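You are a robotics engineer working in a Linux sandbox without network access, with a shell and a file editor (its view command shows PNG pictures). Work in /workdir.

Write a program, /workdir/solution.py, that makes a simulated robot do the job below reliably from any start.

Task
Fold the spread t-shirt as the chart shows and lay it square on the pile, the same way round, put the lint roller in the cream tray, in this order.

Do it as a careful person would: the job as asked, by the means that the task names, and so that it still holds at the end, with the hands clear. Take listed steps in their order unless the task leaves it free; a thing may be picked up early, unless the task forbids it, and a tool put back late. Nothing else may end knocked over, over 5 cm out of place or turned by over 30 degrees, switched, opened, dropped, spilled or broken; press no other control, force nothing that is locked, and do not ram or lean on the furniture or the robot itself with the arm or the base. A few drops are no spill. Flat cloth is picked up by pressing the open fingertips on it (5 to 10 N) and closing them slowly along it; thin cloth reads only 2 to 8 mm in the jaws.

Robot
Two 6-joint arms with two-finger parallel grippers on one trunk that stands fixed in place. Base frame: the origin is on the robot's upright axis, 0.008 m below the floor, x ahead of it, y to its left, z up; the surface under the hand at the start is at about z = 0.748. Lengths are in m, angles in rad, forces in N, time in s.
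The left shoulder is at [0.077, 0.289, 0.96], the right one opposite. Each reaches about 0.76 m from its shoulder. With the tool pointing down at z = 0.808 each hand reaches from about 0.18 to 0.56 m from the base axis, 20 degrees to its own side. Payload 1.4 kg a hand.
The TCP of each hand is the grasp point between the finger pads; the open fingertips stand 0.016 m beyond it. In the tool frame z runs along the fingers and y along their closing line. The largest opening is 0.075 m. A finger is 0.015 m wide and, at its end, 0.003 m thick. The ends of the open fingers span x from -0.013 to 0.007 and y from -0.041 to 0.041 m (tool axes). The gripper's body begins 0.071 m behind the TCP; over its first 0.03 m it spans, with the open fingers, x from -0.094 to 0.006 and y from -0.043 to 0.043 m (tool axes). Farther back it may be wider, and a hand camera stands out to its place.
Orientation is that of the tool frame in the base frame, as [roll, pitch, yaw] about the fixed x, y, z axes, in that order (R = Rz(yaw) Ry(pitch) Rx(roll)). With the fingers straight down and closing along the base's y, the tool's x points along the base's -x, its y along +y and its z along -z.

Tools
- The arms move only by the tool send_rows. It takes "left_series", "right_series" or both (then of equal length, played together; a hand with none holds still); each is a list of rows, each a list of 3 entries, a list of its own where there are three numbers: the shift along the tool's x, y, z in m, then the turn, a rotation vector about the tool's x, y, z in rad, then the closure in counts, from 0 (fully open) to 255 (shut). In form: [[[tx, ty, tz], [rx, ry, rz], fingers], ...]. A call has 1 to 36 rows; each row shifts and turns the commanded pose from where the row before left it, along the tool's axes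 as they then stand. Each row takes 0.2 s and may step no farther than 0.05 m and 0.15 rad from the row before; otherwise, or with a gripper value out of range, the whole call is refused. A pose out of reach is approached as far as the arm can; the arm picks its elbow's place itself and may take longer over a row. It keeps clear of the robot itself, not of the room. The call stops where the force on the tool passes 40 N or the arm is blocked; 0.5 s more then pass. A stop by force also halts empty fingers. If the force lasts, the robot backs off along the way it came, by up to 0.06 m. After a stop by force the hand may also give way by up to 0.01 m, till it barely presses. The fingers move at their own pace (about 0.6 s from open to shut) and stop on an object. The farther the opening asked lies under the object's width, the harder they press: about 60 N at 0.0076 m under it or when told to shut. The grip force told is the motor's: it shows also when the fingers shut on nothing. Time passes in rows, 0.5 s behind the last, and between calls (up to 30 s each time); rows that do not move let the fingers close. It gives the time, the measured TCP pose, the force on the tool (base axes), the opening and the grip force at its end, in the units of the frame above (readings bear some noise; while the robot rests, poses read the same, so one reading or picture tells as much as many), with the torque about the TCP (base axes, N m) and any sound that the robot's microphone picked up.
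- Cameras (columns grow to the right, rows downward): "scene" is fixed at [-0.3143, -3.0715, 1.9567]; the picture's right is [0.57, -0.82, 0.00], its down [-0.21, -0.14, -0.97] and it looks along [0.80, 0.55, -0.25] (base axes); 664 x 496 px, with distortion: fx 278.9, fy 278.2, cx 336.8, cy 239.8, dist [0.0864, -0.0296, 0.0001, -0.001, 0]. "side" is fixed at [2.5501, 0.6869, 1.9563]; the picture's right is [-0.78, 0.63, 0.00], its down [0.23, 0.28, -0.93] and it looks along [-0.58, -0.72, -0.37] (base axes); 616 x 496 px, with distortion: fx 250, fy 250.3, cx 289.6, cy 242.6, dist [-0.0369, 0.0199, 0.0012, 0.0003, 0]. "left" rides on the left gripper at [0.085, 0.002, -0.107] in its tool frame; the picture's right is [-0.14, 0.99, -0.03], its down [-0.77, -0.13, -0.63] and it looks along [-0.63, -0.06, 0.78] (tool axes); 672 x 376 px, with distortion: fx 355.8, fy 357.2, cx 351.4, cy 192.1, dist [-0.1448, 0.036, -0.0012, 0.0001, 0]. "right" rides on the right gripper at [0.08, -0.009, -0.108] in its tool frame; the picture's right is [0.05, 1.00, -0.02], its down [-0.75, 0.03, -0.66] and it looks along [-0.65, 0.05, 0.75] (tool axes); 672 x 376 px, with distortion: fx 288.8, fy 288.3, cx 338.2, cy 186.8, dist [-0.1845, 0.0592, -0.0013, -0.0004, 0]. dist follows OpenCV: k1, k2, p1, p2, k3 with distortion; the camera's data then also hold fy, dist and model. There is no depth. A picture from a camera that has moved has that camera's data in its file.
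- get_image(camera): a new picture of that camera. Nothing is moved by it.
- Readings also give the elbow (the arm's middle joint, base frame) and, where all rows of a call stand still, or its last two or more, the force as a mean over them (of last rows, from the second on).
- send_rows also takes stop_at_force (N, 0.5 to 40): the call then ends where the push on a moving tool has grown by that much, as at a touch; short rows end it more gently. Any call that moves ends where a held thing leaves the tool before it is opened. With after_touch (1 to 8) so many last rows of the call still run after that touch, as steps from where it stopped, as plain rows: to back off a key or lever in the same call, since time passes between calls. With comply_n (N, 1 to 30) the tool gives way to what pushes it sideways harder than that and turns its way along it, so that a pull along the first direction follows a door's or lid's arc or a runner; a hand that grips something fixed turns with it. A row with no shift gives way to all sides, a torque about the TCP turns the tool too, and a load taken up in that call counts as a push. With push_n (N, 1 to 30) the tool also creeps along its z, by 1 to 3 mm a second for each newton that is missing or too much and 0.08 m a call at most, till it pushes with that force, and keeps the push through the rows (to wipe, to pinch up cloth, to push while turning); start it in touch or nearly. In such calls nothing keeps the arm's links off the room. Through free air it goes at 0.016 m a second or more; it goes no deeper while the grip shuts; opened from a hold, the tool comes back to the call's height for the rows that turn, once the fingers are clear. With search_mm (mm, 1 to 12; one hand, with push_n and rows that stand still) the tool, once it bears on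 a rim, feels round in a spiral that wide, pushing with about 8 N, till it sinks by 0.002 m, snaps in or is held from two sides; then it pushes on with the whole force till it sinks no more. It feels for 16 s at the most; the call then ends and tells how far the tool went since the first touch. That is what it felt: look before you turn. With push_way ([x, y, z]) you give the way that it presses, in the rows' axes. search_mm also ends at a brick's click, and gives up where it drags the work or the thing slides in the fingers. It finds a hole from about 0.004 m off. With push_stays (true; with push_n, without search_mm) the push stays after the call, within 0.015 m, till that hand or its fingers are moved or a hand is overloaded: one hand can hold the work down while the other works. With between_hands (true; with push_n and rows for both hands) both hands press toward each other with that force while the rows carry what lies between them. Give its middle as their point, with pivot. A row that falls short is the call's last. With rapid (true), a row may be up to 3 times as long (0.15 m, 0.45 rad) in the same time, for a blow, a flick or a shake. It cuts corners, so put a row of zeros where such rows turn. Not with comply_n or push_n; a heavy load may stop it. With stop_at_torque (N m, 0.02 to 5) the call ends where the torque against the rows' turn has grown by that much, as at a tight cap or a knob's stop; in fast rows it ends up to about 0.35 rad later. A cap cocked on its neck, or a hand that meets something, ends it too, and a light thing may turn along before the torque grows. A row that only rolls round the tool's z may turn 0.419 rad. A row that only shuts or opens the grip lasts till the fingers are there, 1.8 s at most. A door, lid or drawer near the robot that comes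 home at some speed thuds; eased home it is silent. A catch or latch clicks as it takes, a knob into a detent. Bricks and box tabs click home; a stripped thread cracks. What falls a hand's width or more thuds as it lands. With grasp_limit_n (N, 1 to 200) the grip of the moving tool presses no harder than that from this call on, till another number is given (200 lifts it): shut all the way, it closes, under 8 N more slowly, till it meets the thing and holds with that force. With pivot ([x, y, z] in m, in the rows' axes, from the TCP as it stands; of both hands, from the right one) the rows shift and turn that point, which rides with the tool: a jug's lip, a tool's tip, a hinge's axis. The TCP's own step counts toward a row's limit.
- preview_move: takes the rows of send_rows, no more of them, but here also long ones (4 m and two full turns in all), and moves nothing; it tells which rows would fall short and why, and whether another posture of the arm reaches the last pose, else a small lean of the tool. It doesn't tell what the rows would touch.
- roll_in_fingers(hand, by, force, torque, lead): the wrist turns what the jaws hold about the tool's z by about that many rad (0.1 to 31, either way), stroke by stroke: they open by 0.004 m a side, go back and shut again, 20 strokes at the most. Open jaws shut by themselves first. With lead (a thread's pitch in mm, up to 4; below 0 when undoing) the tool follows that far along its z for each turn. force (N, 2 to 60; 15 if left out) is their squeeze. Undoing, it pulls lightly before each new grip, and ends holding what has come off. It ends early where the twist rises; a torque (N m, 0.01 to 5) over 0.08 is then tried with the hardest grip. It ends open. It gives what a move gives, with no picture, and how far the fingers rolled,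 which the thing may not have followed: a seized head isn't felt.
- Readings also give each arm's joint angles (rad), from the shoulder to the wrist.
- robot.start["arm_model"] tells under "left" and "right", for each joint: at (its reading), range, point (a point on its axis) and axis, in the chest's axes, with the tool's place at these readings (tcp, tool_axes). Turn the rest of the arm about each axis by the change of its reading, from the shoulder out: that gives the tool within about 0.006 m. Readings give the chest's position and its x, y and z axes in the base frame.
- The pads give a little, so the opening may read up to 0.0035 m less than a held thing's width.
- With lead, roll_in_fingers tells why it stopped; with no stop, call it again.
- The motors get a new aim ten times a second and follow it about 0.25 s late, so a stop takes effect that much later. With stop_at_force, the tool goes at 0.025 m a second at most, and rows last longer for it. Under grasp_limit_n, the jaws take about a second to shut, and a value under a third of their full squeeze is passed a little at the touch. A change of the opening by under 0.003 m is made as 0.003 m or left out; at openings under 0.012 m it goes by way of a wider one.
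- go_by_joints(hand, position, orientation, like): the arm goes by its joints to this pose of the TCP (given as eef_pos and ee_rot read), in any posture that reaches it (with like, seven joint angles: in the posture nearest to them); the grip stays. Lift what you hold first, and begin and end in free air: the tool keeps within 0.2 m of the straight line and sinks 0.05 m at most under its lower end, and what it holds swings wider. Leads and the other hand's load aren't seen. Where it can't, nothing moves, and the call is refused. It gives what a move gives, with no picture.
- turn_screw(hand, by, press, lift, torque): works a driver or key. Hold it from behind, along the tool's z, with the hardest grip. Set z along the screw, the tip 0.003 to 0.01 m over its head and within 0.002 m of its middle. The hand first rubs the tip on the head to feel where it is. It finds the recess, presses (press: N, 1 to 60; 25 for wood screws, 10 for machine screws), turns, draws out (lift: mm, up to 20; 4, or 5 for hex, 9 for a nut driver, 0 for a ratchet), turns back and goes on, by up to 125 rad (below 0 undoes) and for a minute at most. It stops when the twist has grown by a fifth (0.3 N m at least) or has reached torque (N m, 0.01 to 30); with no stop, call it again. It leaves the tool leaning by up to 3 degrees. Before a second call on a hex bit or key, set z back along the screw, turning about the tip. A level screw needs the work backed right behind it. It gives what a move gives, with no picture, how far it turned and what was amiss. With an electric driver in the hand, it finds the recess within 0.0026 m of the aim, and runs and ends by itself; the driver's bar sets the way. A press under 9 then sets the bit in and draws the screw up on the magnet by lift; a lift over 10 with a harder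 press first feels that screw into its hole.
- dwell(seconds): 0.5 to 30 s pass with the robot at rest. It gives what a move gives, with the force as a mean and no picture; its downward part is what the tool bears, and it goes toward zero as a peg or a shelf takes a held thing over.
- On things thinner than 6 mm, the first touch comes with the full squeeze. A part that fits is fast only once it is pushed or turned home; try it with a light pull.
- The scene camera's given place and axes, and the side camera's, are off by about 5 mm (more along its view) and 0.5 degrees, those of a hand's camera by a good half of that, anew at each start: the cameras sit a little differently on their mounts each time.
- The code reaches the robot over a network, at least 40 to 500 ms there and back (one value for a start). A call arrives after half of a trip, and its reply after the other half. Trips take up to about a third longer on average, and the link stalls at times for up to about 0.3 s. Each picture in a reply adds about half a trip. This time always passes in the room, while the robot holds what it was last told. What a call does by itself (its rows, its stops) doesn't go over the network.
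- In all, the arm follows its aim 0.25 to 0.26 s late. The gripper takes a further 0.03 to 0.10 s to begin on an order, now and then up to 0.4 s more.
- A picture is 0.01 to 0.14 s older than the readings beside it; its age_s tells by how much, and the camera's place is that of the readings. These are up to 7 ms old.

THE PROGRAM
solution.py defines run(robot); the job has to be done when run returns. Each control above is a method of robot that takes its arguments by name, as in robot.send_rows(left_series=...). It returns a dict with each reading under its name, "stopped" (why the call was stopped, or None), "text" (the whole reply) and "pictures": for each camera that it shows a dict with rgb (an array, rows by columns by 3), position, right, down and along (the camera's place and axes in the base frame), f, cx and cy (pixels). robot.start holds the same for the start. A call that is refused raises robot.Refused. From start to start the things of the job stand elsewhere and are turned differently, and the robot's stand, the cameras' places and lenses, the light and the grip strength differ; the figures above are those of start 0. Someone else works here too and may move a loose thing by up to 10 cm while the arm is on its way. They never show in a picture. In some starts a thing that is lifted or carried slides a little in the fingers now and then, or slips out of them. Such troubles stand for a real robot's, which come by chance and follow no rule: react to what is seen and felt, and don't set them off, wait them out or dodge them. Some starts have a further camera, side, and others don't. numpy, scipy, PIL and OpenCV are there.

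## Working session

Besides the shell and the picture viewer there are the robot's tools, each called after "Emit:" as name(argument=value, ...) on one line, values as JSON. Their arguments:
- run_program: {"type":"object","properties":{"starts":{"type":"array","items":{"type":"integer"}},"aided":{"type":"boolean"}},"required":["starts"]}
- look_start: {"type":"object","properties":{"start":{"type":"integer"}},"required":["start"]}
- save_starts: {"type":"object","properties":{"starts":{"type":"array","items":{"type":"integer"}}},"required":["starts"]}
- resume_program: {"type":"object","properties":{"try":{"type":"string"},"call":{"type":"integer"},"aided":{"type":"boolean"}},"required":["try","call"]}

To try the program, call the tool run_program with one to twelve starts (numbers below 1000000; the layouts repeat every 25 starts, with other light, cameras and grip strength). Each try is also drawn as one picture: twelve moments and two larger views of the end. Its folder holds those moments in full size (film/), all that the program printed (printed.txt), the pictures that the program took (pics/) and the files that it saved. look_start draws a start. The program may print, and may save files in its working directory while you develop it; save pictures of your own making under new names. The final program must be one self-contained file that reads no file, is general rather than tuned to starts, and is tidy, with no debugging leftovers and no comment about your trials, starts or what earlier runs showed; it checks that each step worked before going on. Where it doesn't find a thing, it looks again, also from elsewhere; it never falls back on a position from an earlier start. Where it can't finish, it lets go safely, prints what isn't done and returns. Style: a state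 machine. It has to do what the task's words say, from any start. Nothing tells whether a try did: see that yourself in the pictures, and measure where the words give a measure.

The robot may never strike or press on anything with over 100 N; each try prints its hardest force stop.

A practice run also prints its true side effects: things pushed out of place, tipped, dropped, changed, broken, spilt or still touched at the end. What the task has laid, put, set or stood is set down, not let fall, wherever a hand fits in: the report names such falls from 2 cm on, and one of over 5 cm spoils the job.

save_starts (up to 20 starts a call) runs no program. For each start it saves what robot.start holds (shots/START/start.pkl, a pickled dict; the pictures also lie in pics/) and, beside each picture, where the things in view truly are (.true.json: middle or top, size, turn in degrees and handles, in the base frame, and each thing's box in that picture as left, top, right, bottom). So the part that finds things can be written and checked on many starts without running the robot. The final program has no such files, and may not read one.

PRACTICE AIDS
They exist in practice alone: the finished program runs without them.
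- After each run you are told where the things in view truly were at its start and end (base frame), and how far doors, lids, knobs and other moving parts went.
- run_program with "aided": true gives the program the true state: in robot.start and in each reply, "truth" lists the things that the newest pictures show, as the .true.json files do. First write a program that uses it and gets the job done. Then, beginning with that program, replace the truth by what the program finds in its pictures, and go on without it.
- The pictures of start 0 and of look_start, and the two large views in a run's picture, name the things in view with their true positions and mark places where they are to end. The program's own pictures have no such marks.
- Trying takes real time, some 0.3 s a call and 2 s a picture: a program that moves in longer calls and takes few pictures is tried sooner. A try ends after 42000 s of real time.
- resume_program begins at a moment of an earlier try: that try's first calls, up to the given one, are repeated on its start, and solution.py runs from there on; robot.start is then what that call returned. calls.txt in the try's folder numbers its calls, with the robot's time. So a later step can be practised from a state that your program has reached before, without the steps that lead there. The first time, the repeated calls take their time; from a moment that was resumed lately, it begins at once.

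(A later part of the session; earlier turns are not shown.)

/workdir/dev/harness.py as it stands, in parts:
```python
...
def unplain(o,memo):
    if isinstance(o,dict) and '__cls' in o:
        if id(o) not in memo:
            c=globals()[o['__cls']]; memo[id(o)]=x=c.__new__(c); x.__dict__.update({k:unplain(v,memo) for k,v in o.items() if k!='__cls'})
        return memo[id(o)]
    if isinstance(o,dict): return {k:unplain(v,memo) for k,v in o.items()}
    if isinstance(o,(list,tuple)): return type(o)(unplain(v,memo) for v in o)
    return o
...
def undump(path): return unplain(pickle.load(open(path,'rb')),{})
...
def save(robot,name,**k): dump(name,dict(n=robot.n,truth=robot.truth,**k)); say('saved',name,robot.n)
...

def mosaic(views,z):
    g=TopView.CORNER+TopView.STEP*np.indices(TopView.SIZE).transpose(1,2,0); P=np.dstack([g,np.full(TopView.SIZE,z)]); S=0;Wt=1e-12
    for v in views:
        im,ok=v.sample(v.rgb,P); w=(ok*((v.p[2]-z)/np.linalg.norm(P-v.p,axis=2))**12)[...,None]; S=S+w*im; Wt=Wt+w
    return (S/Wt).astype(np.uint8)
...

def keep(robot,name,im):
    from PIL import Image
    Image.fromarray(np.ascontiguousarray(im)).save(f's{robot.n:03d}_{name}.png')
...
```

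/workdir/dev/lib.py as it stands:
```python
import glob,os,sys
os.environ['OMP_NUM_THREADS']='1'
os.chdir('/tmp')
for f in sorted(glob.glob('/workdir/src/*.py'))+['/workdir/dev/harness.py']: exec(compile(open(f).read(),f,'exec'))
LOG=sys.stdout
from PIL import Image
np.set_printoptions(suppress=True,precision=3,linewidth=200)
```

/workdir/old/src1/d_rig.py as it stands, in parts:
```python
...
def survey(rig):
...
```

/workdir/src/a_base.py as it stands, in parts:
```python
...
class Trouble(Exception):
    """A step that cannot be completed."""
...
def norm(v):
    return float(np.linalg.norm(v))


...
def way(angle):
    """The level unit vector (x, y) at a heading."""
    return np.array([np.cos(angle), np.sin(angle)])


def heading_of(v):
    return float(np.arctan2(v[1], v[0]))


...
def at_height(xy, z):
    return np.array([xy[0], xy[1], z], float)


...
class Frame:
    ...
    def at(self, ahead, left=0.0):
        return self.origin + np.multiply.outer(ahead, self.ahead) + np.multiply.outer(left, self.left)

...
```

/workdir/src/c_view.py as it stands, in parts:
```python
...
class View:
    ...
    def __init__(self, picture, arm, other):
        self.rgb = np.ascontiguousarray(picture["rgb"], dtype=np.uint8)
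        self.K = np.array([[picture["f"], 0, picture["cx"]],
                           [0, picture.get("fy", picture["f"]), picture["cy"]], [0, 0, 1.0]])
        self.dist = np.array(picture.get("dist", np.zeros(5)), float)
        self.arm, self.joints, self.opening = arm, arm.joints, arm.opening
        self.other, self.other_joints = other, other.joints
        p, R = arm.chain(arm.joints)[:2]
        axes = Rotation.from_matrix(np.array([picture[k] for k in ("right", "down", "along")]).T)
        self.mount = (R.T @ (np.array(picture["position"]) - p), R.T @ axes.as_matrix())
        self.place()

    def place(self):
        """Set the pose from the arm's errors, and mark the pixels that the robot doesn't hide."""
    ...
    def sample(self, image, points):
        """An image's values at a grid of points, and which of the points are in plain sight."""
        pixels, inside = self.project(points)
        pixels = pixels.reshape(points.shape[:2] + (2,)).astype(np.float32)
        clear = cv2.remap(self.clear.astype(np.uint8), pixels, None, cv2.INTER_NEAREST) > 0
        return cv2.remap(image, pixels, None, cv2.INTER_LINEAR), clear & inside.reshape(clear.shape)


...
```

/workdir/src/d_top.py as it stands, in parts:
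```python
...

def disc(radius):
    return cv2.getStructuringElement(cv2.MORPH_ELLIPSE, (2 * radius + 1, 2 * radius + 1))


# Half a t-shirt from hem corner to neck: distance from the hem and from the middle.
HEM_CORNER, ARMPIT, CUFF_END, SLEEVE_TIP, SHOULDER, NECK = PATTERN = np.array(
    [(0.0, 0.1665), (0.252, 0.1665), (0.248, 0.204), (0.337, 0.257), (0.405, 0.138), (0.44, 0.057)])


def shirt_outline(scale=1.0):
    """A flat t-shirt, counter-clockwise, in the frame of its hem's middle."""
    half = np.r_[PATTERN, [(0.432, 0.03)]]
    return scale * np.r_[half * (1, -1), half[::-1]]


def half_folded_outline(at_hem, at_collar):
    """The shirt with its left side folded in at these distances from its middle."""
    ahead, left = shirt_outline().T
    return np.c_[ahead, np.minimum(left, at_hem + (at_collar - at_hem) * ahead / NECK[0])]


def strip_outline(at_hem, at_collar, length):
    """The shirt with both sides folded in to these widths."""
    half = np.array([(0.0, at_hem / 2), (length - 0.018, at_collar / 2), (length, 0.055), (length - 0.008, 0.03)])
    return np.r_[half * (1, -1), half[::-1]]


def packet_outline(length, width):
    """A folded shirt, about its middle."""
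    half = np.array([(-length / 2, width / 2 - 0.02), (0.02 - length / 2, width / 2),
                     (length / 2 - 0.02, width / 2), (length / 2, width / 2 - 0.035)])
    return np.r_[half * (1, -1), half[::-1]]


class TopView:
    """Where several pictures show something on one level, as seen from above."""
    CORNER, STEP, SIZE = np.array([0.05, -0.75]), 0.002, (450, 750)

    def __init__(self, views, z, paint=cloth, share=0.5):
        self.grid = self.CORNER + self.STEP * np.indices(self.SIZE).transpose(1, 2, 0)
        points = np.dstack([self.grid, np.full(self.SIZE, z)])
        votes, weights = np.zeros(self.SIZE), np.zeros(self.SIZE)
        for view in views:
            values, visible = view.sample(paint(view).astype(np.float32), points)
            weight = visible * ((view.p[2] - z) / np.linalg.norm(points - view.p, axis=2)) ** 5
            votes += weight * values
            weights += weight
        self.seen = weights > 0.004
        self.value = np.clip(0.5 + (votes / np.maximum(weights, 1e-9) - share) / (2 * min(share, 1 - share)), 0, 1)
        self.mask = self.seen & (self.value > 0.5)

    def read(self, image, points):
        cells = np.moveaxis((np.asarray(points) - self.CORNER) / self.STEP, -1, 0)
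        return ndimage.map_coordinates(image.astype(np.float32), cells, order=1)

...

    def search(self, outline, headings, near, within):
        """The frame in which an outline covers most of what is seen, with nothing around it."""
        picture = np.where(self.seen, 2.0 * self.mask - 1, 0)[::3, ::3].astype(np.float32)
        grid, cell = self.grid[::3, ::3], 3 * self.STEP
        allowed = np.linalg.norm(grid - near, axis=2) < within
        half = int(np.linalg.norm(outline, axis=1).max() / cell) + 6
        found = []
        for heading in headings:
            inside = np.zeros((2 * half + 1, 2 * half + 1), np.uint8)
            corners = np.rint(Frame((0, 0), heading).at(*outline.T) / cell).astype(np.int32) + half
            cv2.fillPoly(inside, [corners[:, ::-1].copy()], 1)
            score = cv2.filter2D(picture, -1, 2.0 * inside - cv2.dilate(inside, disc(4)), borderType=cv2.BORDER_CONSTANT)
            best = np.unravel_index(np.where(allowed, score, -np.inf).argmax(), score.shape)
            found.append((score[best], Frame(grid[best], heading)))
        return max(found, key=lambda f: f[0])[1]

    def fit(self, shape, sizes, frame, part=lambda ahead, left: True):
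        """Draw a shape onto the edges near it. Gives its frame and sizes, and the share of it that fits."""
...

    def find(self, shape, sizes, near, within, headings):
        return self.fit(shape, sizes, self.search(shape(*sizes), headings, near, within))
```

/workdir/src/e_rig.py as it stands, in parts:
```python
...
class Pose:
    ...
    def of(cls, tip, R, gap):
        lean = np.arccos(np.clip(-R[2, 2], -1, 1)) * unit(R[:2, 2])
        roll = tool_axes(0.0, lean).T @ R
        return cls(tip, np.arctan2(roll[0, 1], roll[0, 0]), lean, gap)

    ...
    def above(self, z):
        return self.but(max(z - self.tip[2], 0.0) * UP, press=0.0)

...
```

View /tmp/a.png

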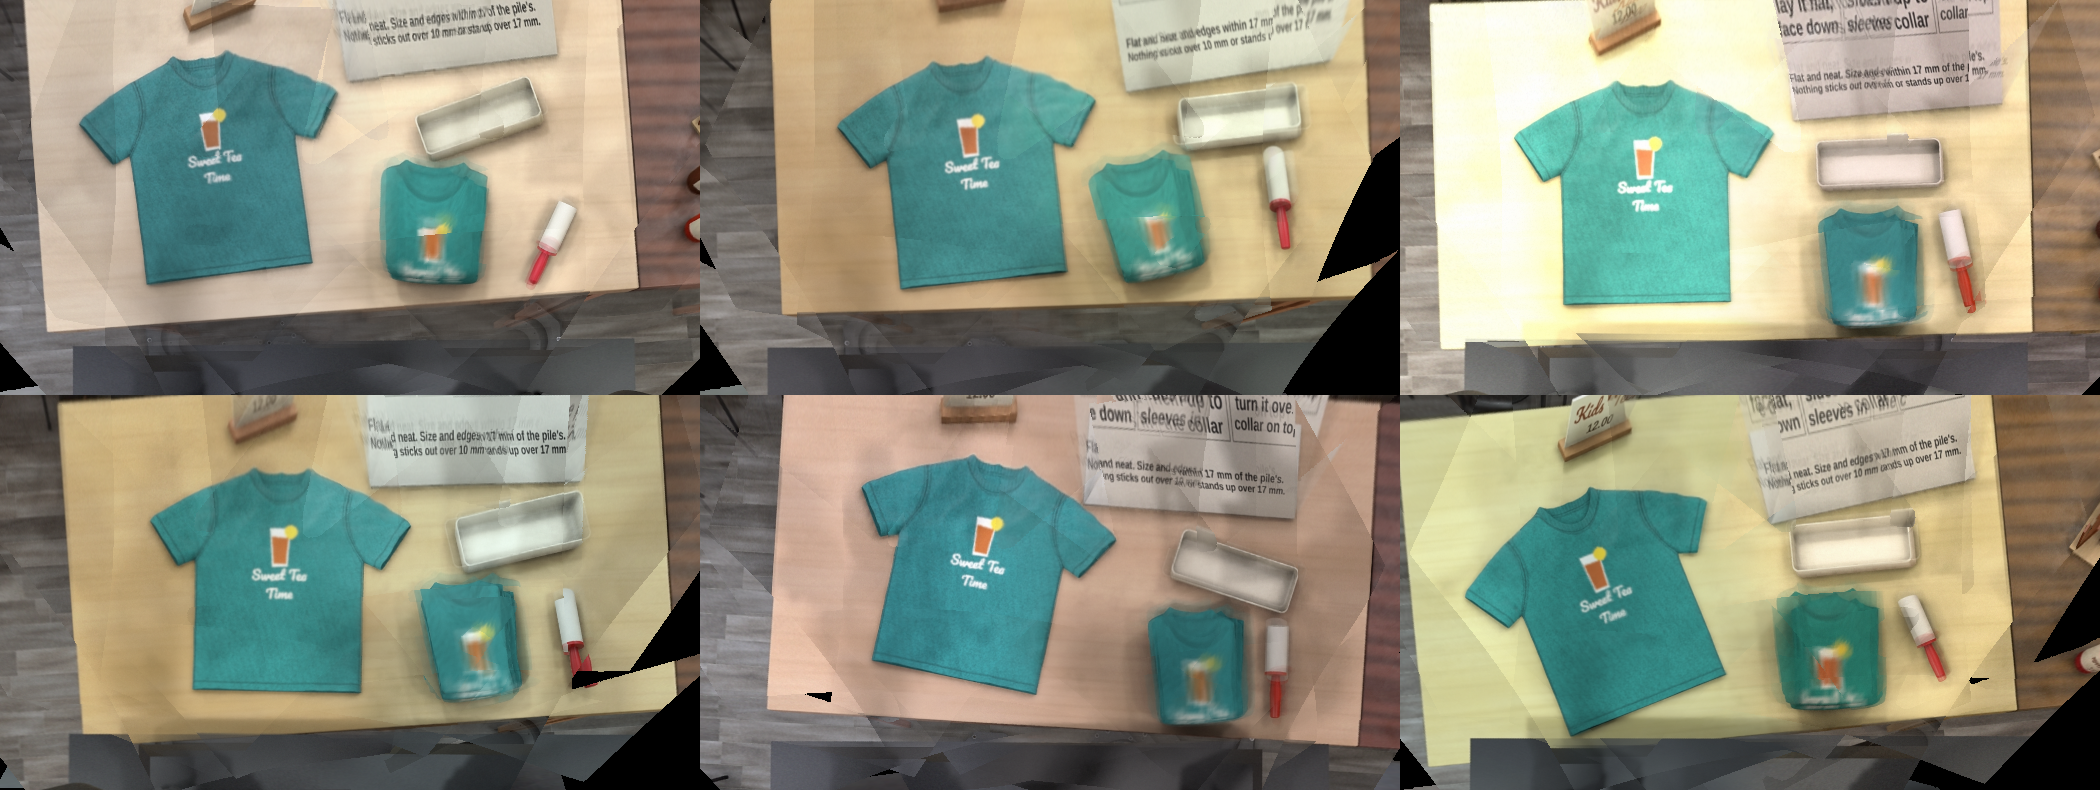

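```bash
cd /workdir && cp -r src old/src2 && python3 - <<'E'
p='src/d_top.py'; s=open(p).read()
a=s.index('# Half a t-shirt'); b=s.index('    def read(self')
s=s[:a]+'''# Half a t-shirt from hem corner to neck: distance from the hem and from the middle.
HEM_CORNER, ARMPIT, CUFF_END, SLEEVE_TIP, SHOULDER, NECK = PATTERN = np.array(
    [(0.0, 0.1665), (0.252, 0.1665), (0.248, 0.204), (0.336, 0.256), (0.402, 0.138), (0.437, 0.057)])


def mirrored(half):
    """A counter-clockwise outline from its left half."""
    half = np.array(half)
    return np.r_[half * (1, -1), half[::-1]]


def shirt_outline(scale=1.0):
    """A flat t-shirt, in the frame of its hem's middle."""
    return scale * mirrored([*PATTERN, NECK - (0.008, 0.027)])


def half_folded_outline(at_hem, at_collar):
    """The shirt with its left side folded in at these distances from its middle."""
    ahead, left = shirt_outline().T
    return np.c_[ahead, np.minimum(left, at_hem + (at_collar - at_hem) * ahead / NECK[0])]


def strip_outline(at_hem, at_collar, length):
    """The shirt with both sides folded in to these widths."""
    return mirrored([(0.0, at_hem / 2), (length - 0.018, at_collar / 2), (length, 0.055), (length - 0.008, 0.03)])


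def packet_outline(length, width):
    """A folded shirt, about its middle."""
    return mirrored([(0.0, width / 2 - 0.025), (0.015, width / 2 - 0.004), (length - 0.022, width / 2),
                     (length, 0.055), (length - 0.008, 0.03)]) - (length / 2, 0)


class TopView:
    """Where pictures show something on one level around a point, as seen from above.

    `share` is the part of the pictures that has to agree; a high one cuts a thick thing's sides away.
    """
    STEP = 0.002

    def __init__(self, views, centre, reach, paint=cloth, share=0.5):
        size = (int(2 * reach / self.STEP) + 1,) * 2
        self.corner = np.asarray(centre[:2]) - reach
        self.grid = self.corner + self.STEP * np.indices(size).transpose(1, 2, 0)
        points = np.dstack([self.grid, np.full(size, centre[2])])
        votes, weights = np.zeros(size), np.zeros(size)
        for view in views:
            values, visible = view.sample(view.painted(paint), points)
            weight = visible * ((view.p[2] - centre[2]) / np.linalg.norm(points - view.p, axis=2)) ** 5
            votes += weight * values
            weights += weight
        self.seen = weights > 0.004
        self.votes = votes / np.maximum(weights, 1e-9)
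        self.value = np.clip(0.5 + (self.votes - share) / (2 * min(share, 1 - share)), 0, 1)
        self.mask = self.seen & (self.value > 0.5)

    def patches(self):
        """The points of each separate patch, the largest first."""
        labels, count = ndimage.label(self.mask)
        return sorted((self.grid[labels == k + 1] for k in range(count)), key=len, reverse=True)

'''+s[b:]
s=s.replace("self.CORNER","self.corner")
s=s.replace('''def disc(radius)''','''def motif(view):
    """The pixels of the orange glass that is printed on the shirts' chest."""
    red, green, blue = cv2.split(view.rgb.astype(np.float32))
    return (view.painted(cloth) > 0) & (red > 1.2 * green) & (red > 1.6 * blue)


def disc(radius)''')
s=s.replace('''    def search(self, outline, headings, near, within):''','''    def search(self, outline, headings):''').replace('''        allowed = np.linalg.norm(grid - near, axis=2) < within
''','').replace("np.where(allowed, score, -np.inf).argmax()","score.argmax()").replace('''    def find(self, shape, sizes, near, within, headings):
        return self.fit(shape, sizes, self.search(shape(*sizes), headings, near, within))
''','''    def find(self, shape, sizes, heading, spread):
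        """Like fit, for a shape that lies anywhere in view at about that heading."""
        return self.fit(shape, sizes, self.search(shape(*sizes), heading + np.arange(-spread, spread + 0.01, 0.08)))


class Packet:
    """A folded shirt: its middle and the way its collar points, its size, and the height of its top."""

    def __init__(self, frame, sizes, top):
        self.frame, (self.length, self.width), self.top = frame, sizes, top


def find_motif(views, near, low, high):
    """The print on the packet near a point, at the height where the pictures agree on it best."""
    tops = {z: TopView(views, at_height(near, z), 0.11, motif) for z in np.arange(low, high, 0.004)}
    z = max(tops, key=lambda z: (tops[z].votes ** 3).sum() / (tops[z].votes.sum() + 1))
    patches = tops[z].patches()
    if not patches or len(patches[0]) < 150:
        raise Trouble("no print shows on top of the pile")
    return at_height(patches[0].mean(0), z)


def find_pile(views, table, near, reach):
    """The top shirt of the pile, which is the only cloth that stands high above the table."""
    high = TopView(views, at_height(near, table + 0.05), reach, share=0.8)
    middle = high.search(0.11 * np.array([way(a) for a in np.arange(0, 6.2, 0.4)]), [0.0]).origin
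    mark = find_motif(views, middle, table + 0.03, table + 0.12)
    top = TopView(views, at_height(middle, mark[2] - 0.01), 0.2, share=0.8)
    frame, sizes, share = top.find(packet_outline, (0.235, 0.19), heading_of(middle - mark[:2]), 0.56)
    if share < 0.7:
        raise Trouble("the pile's outline isn't clear")
    return Packet(frame, sizes, mark[2])
''')
open(p,'w').write(s)
p='src/c_view.py'; s=open(p).read()
s=s.replace('''        self.place()

    def place(self):''','''        self.paints = {}
        self.place()

    def painted(self, paint):
        """The picture as marked by a function that picks pixels."""
        if paint.__name__ not in self.paints:
            self.paints[paint.__name__] = paint(self)
        return self.paints[paint.__name__].astype(np.float32)

    def place(self):''')
open(p,'w').write(s)
p='dev/harness.py'; s=open(p).read()
a=s.index('def mosaic('); b=s.index('def keep(')
s=s[:a]+'''def mosaic(views,c,r,step):
    n=int(2*r/step); g=np.array(c[:2])-r+step*np.indices((n,n)).transpose(1,2,0); P=np.dstack([g,np.full((n,n),c[2])]); S=0;Wt=1e-12
    for v in views:
        im,ok=v.sample(v.rgb,P); w=(ok*((v.p[2]-c[2])/np.linalg.norm(P-v.p,axis=2))**24)[...,None]; S=S+w*im; Wt=Wt+w
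    return (S/Wt).astype(np.uint8),g
def drawn(views,c,r,top=None,polys=(),marks=(),step=.002):
    im,g=mosaic(views,c,r,step)
    px=lambda p:np.rint((np.array(p)[...,:2]-g[0,0])/step)[...,::-1].astype(np.int32).copy()
    if top is not None:
        m=(top.read(top.value*top.seen,g)>.5).astype(np.uint8); im[(m-cv2.erode(m,disc(1)))>0]=(0,0,255)
    for p in polys: cv2.polylines(im,[px(p)],True,(255,0,0),1)
    for p in marks: cv2.drawMarker(im,tuple(px(p).tolist()),(255,255,0),0,6)
    return im[::-1,::-1]
'''+s[b:]
s=s.replace("if k!='__cls'})","if k!='__cls'}); c is View and x.__dict__.update(paints={})")
open(p,'w').write(s)
E
cd dev; cat >> lib.py <<'E'
def sheet(ims,cols):
    ims=list(ims); h=max(i.shape[0] for i in ims); w=max(i.shape[1] for i in ims); M=np.zeros((h*-(-len(ims)//cols),w*cols,3),np.uint8)
    for k,i in enumerate(ims): M[k//cols*h:k//cols*h+i.shape[0],k%cols*w:k%cols*w+i.shape[1]]=i
    Image.fromarray(M).save('/tmp/a.png')
E
cat > t13.py <<'E'
from lib import *
out=[]
for run in sorted(glob.glob('/workdir/runs/015*')):
    d=undump(run+'/survey.pkl'); t0=time.time(); P=find_pile(d['views'],d['table'],(.4,-.3),.32); t=max([t for t in d['truth'] if t['name'].startswith('folded')],key=lambda t:t['top_z'])
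    print(run[-7:],P.frame.of(t['centre']),round(np.degrees(P.frame.heading),1),np.array([P.length,P.width,P.top-d['table'],t['top_z']-P.top]),round(time.time()-t0,1))
    c=at_height(P.frame.origin,P.top-.01); out.append(drawn(d['views'],c,.16,TopView(d['views'],c,.2,share=.8),[P.frame.at(*packet_outline(P.length,P.width).T)],t['corners'],.001))
sheet(out,6)
E
python3 t13.py
```

```text
start10 [0.006 0.003] -2.2 [0.227 0.184 0.05  0.01 ] 0.3Traceback (most recent call last):
  File "/workdir/dev/t13.py", line 4, in <module>
    d=undump(run+'/survey.pkl'); t0=time.time(); P=find_pile(d['views'],d['table'],(.4,-.3),.32); t=max([t for t in d['truth'] if t['name'].startswith('folded')],key=lambda t:t['top_z'])
                                                   ~~~~~~~~~^^^^^^^^^^^^^^^^^^^^^^^^^^^^^^^^^^^^
  File "/workdir/src/d_top.py", line 170, in find_pile
    mark = find_motif(views, middle, table + 0.03, table + 0.12)
  File "/workdir/src/d_top.py", line 162, in find_motif
    raise Trouble("no print shows on top of the pile")
lib.Trouble: no print shows on top of the pile
```

View /tmp/a.png

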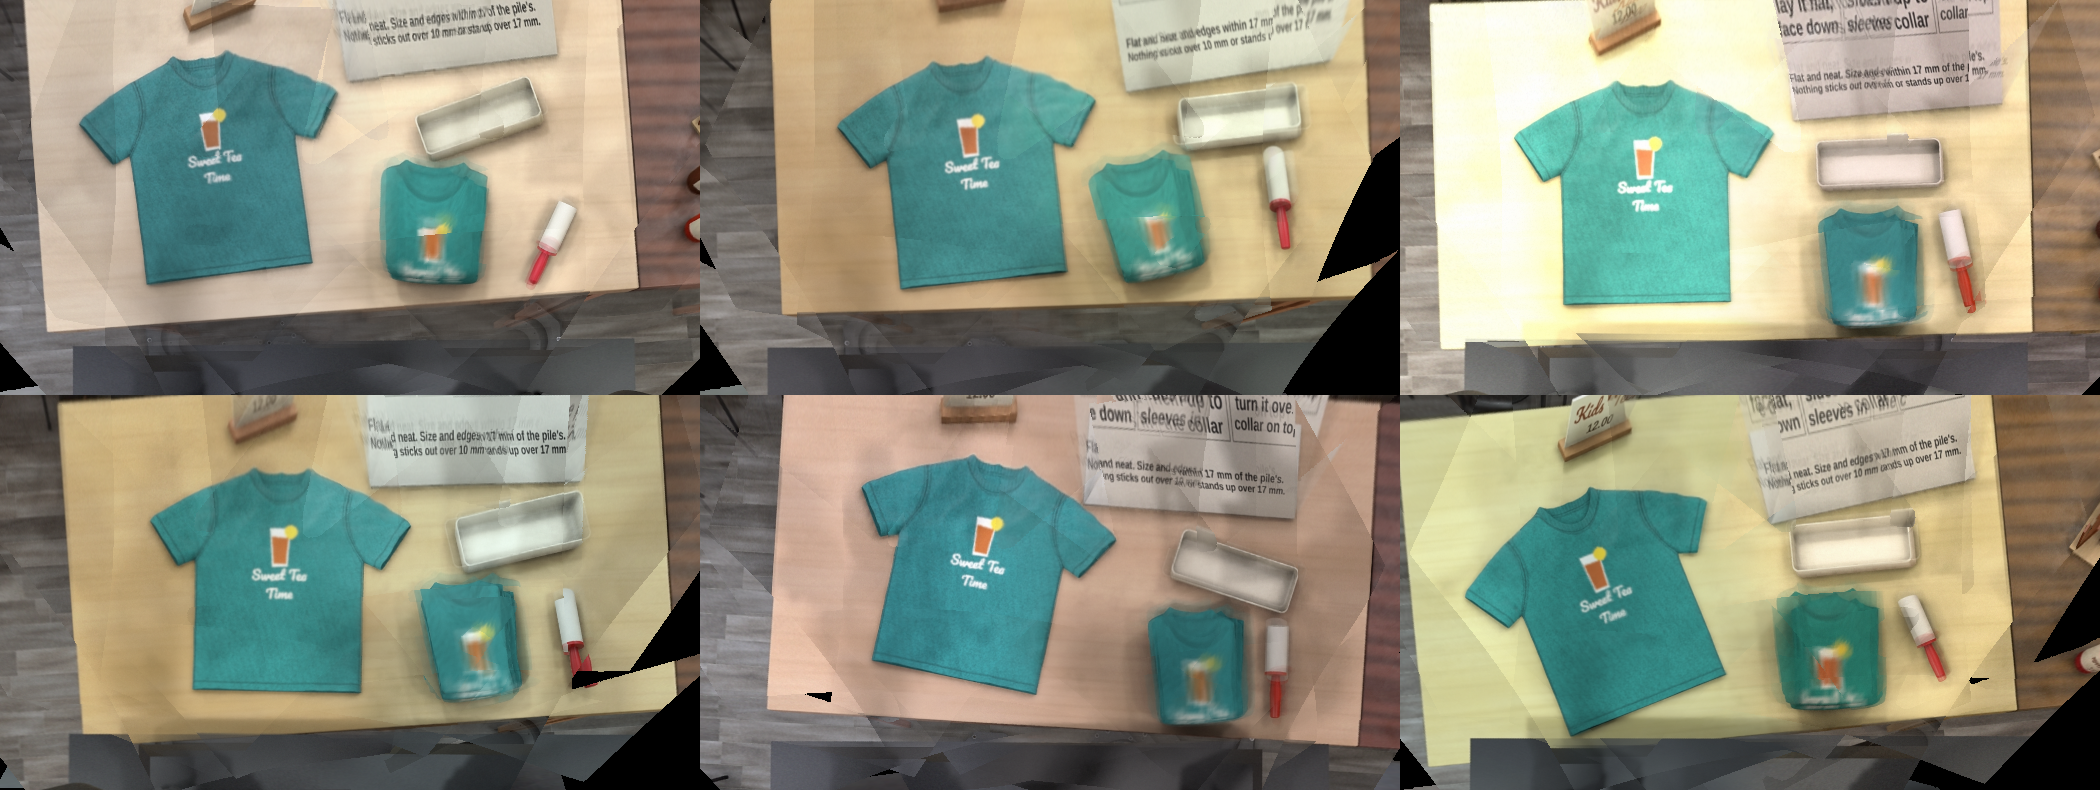

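```bash
cd /workdir && python3 - <<'E'
p='src/d_top.py'; s=open(p).read()
s=s.replace('''def motif(view):''','''def folded(view):
    """The pixels of folded shirts, whose print may run over their edge."""
    plain = cv2.morphologyEx(view.painted(cloth).astype(np.uint8), cv2.MORPH_OPEN, disc(1))
    for contour in cv2.findContours(plain, cv2.RETR_EXTERNAL, cv2.CHAIN_APPROX_SIMPLE)[0]:
        cv2.fillConvexPoly(plain, cv2.convexHull(contour), 1)
    return plain


def motif(view):''').replace("(view.painted(cloth) > 0) & (red","(view.painted(folded) > 0) & (red")
s=s.replace("reach, share=0.8)","reach, folded, 0.8)").replace("0.2, share=0.8)","0.2, folded, 0.8)")
s=s.replace('''                     (length, 0.055), (length - 0.008, 0.03)]) - (length / 2, 0)''','''                     (length, 0.05)]) - (length / 2, 0)''')
open(p,'w').write(s)
E
cd dev; sed -i 's/.2,share=.8/.2,folded,.8/' t13.py; rm /tmp/a.png; python3 t13.py
```

```text
start10 [0.005 0.003] -2.0 [0.23  0.187 0.046 0.014] 0.4
start12 [ 0.009 -0.003] 14.7 [0.228 0.184 0.05  0.011] 0.3
start15 [ 0.003 -0.001] 3.4 [0.224 0.184 0.05  0.011] 0.3
_start5 [0.004 0.002] 10.6 [0.227 0.188 0.05  0.012] 0.3
_start7 [0.01  0.001] 3.4 [0.224 0.186 0.05  0.009] 0.3
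_start9 [0.008 0.005] 4.1 [0.225 0.186 0.05  0.009] 0.3
```

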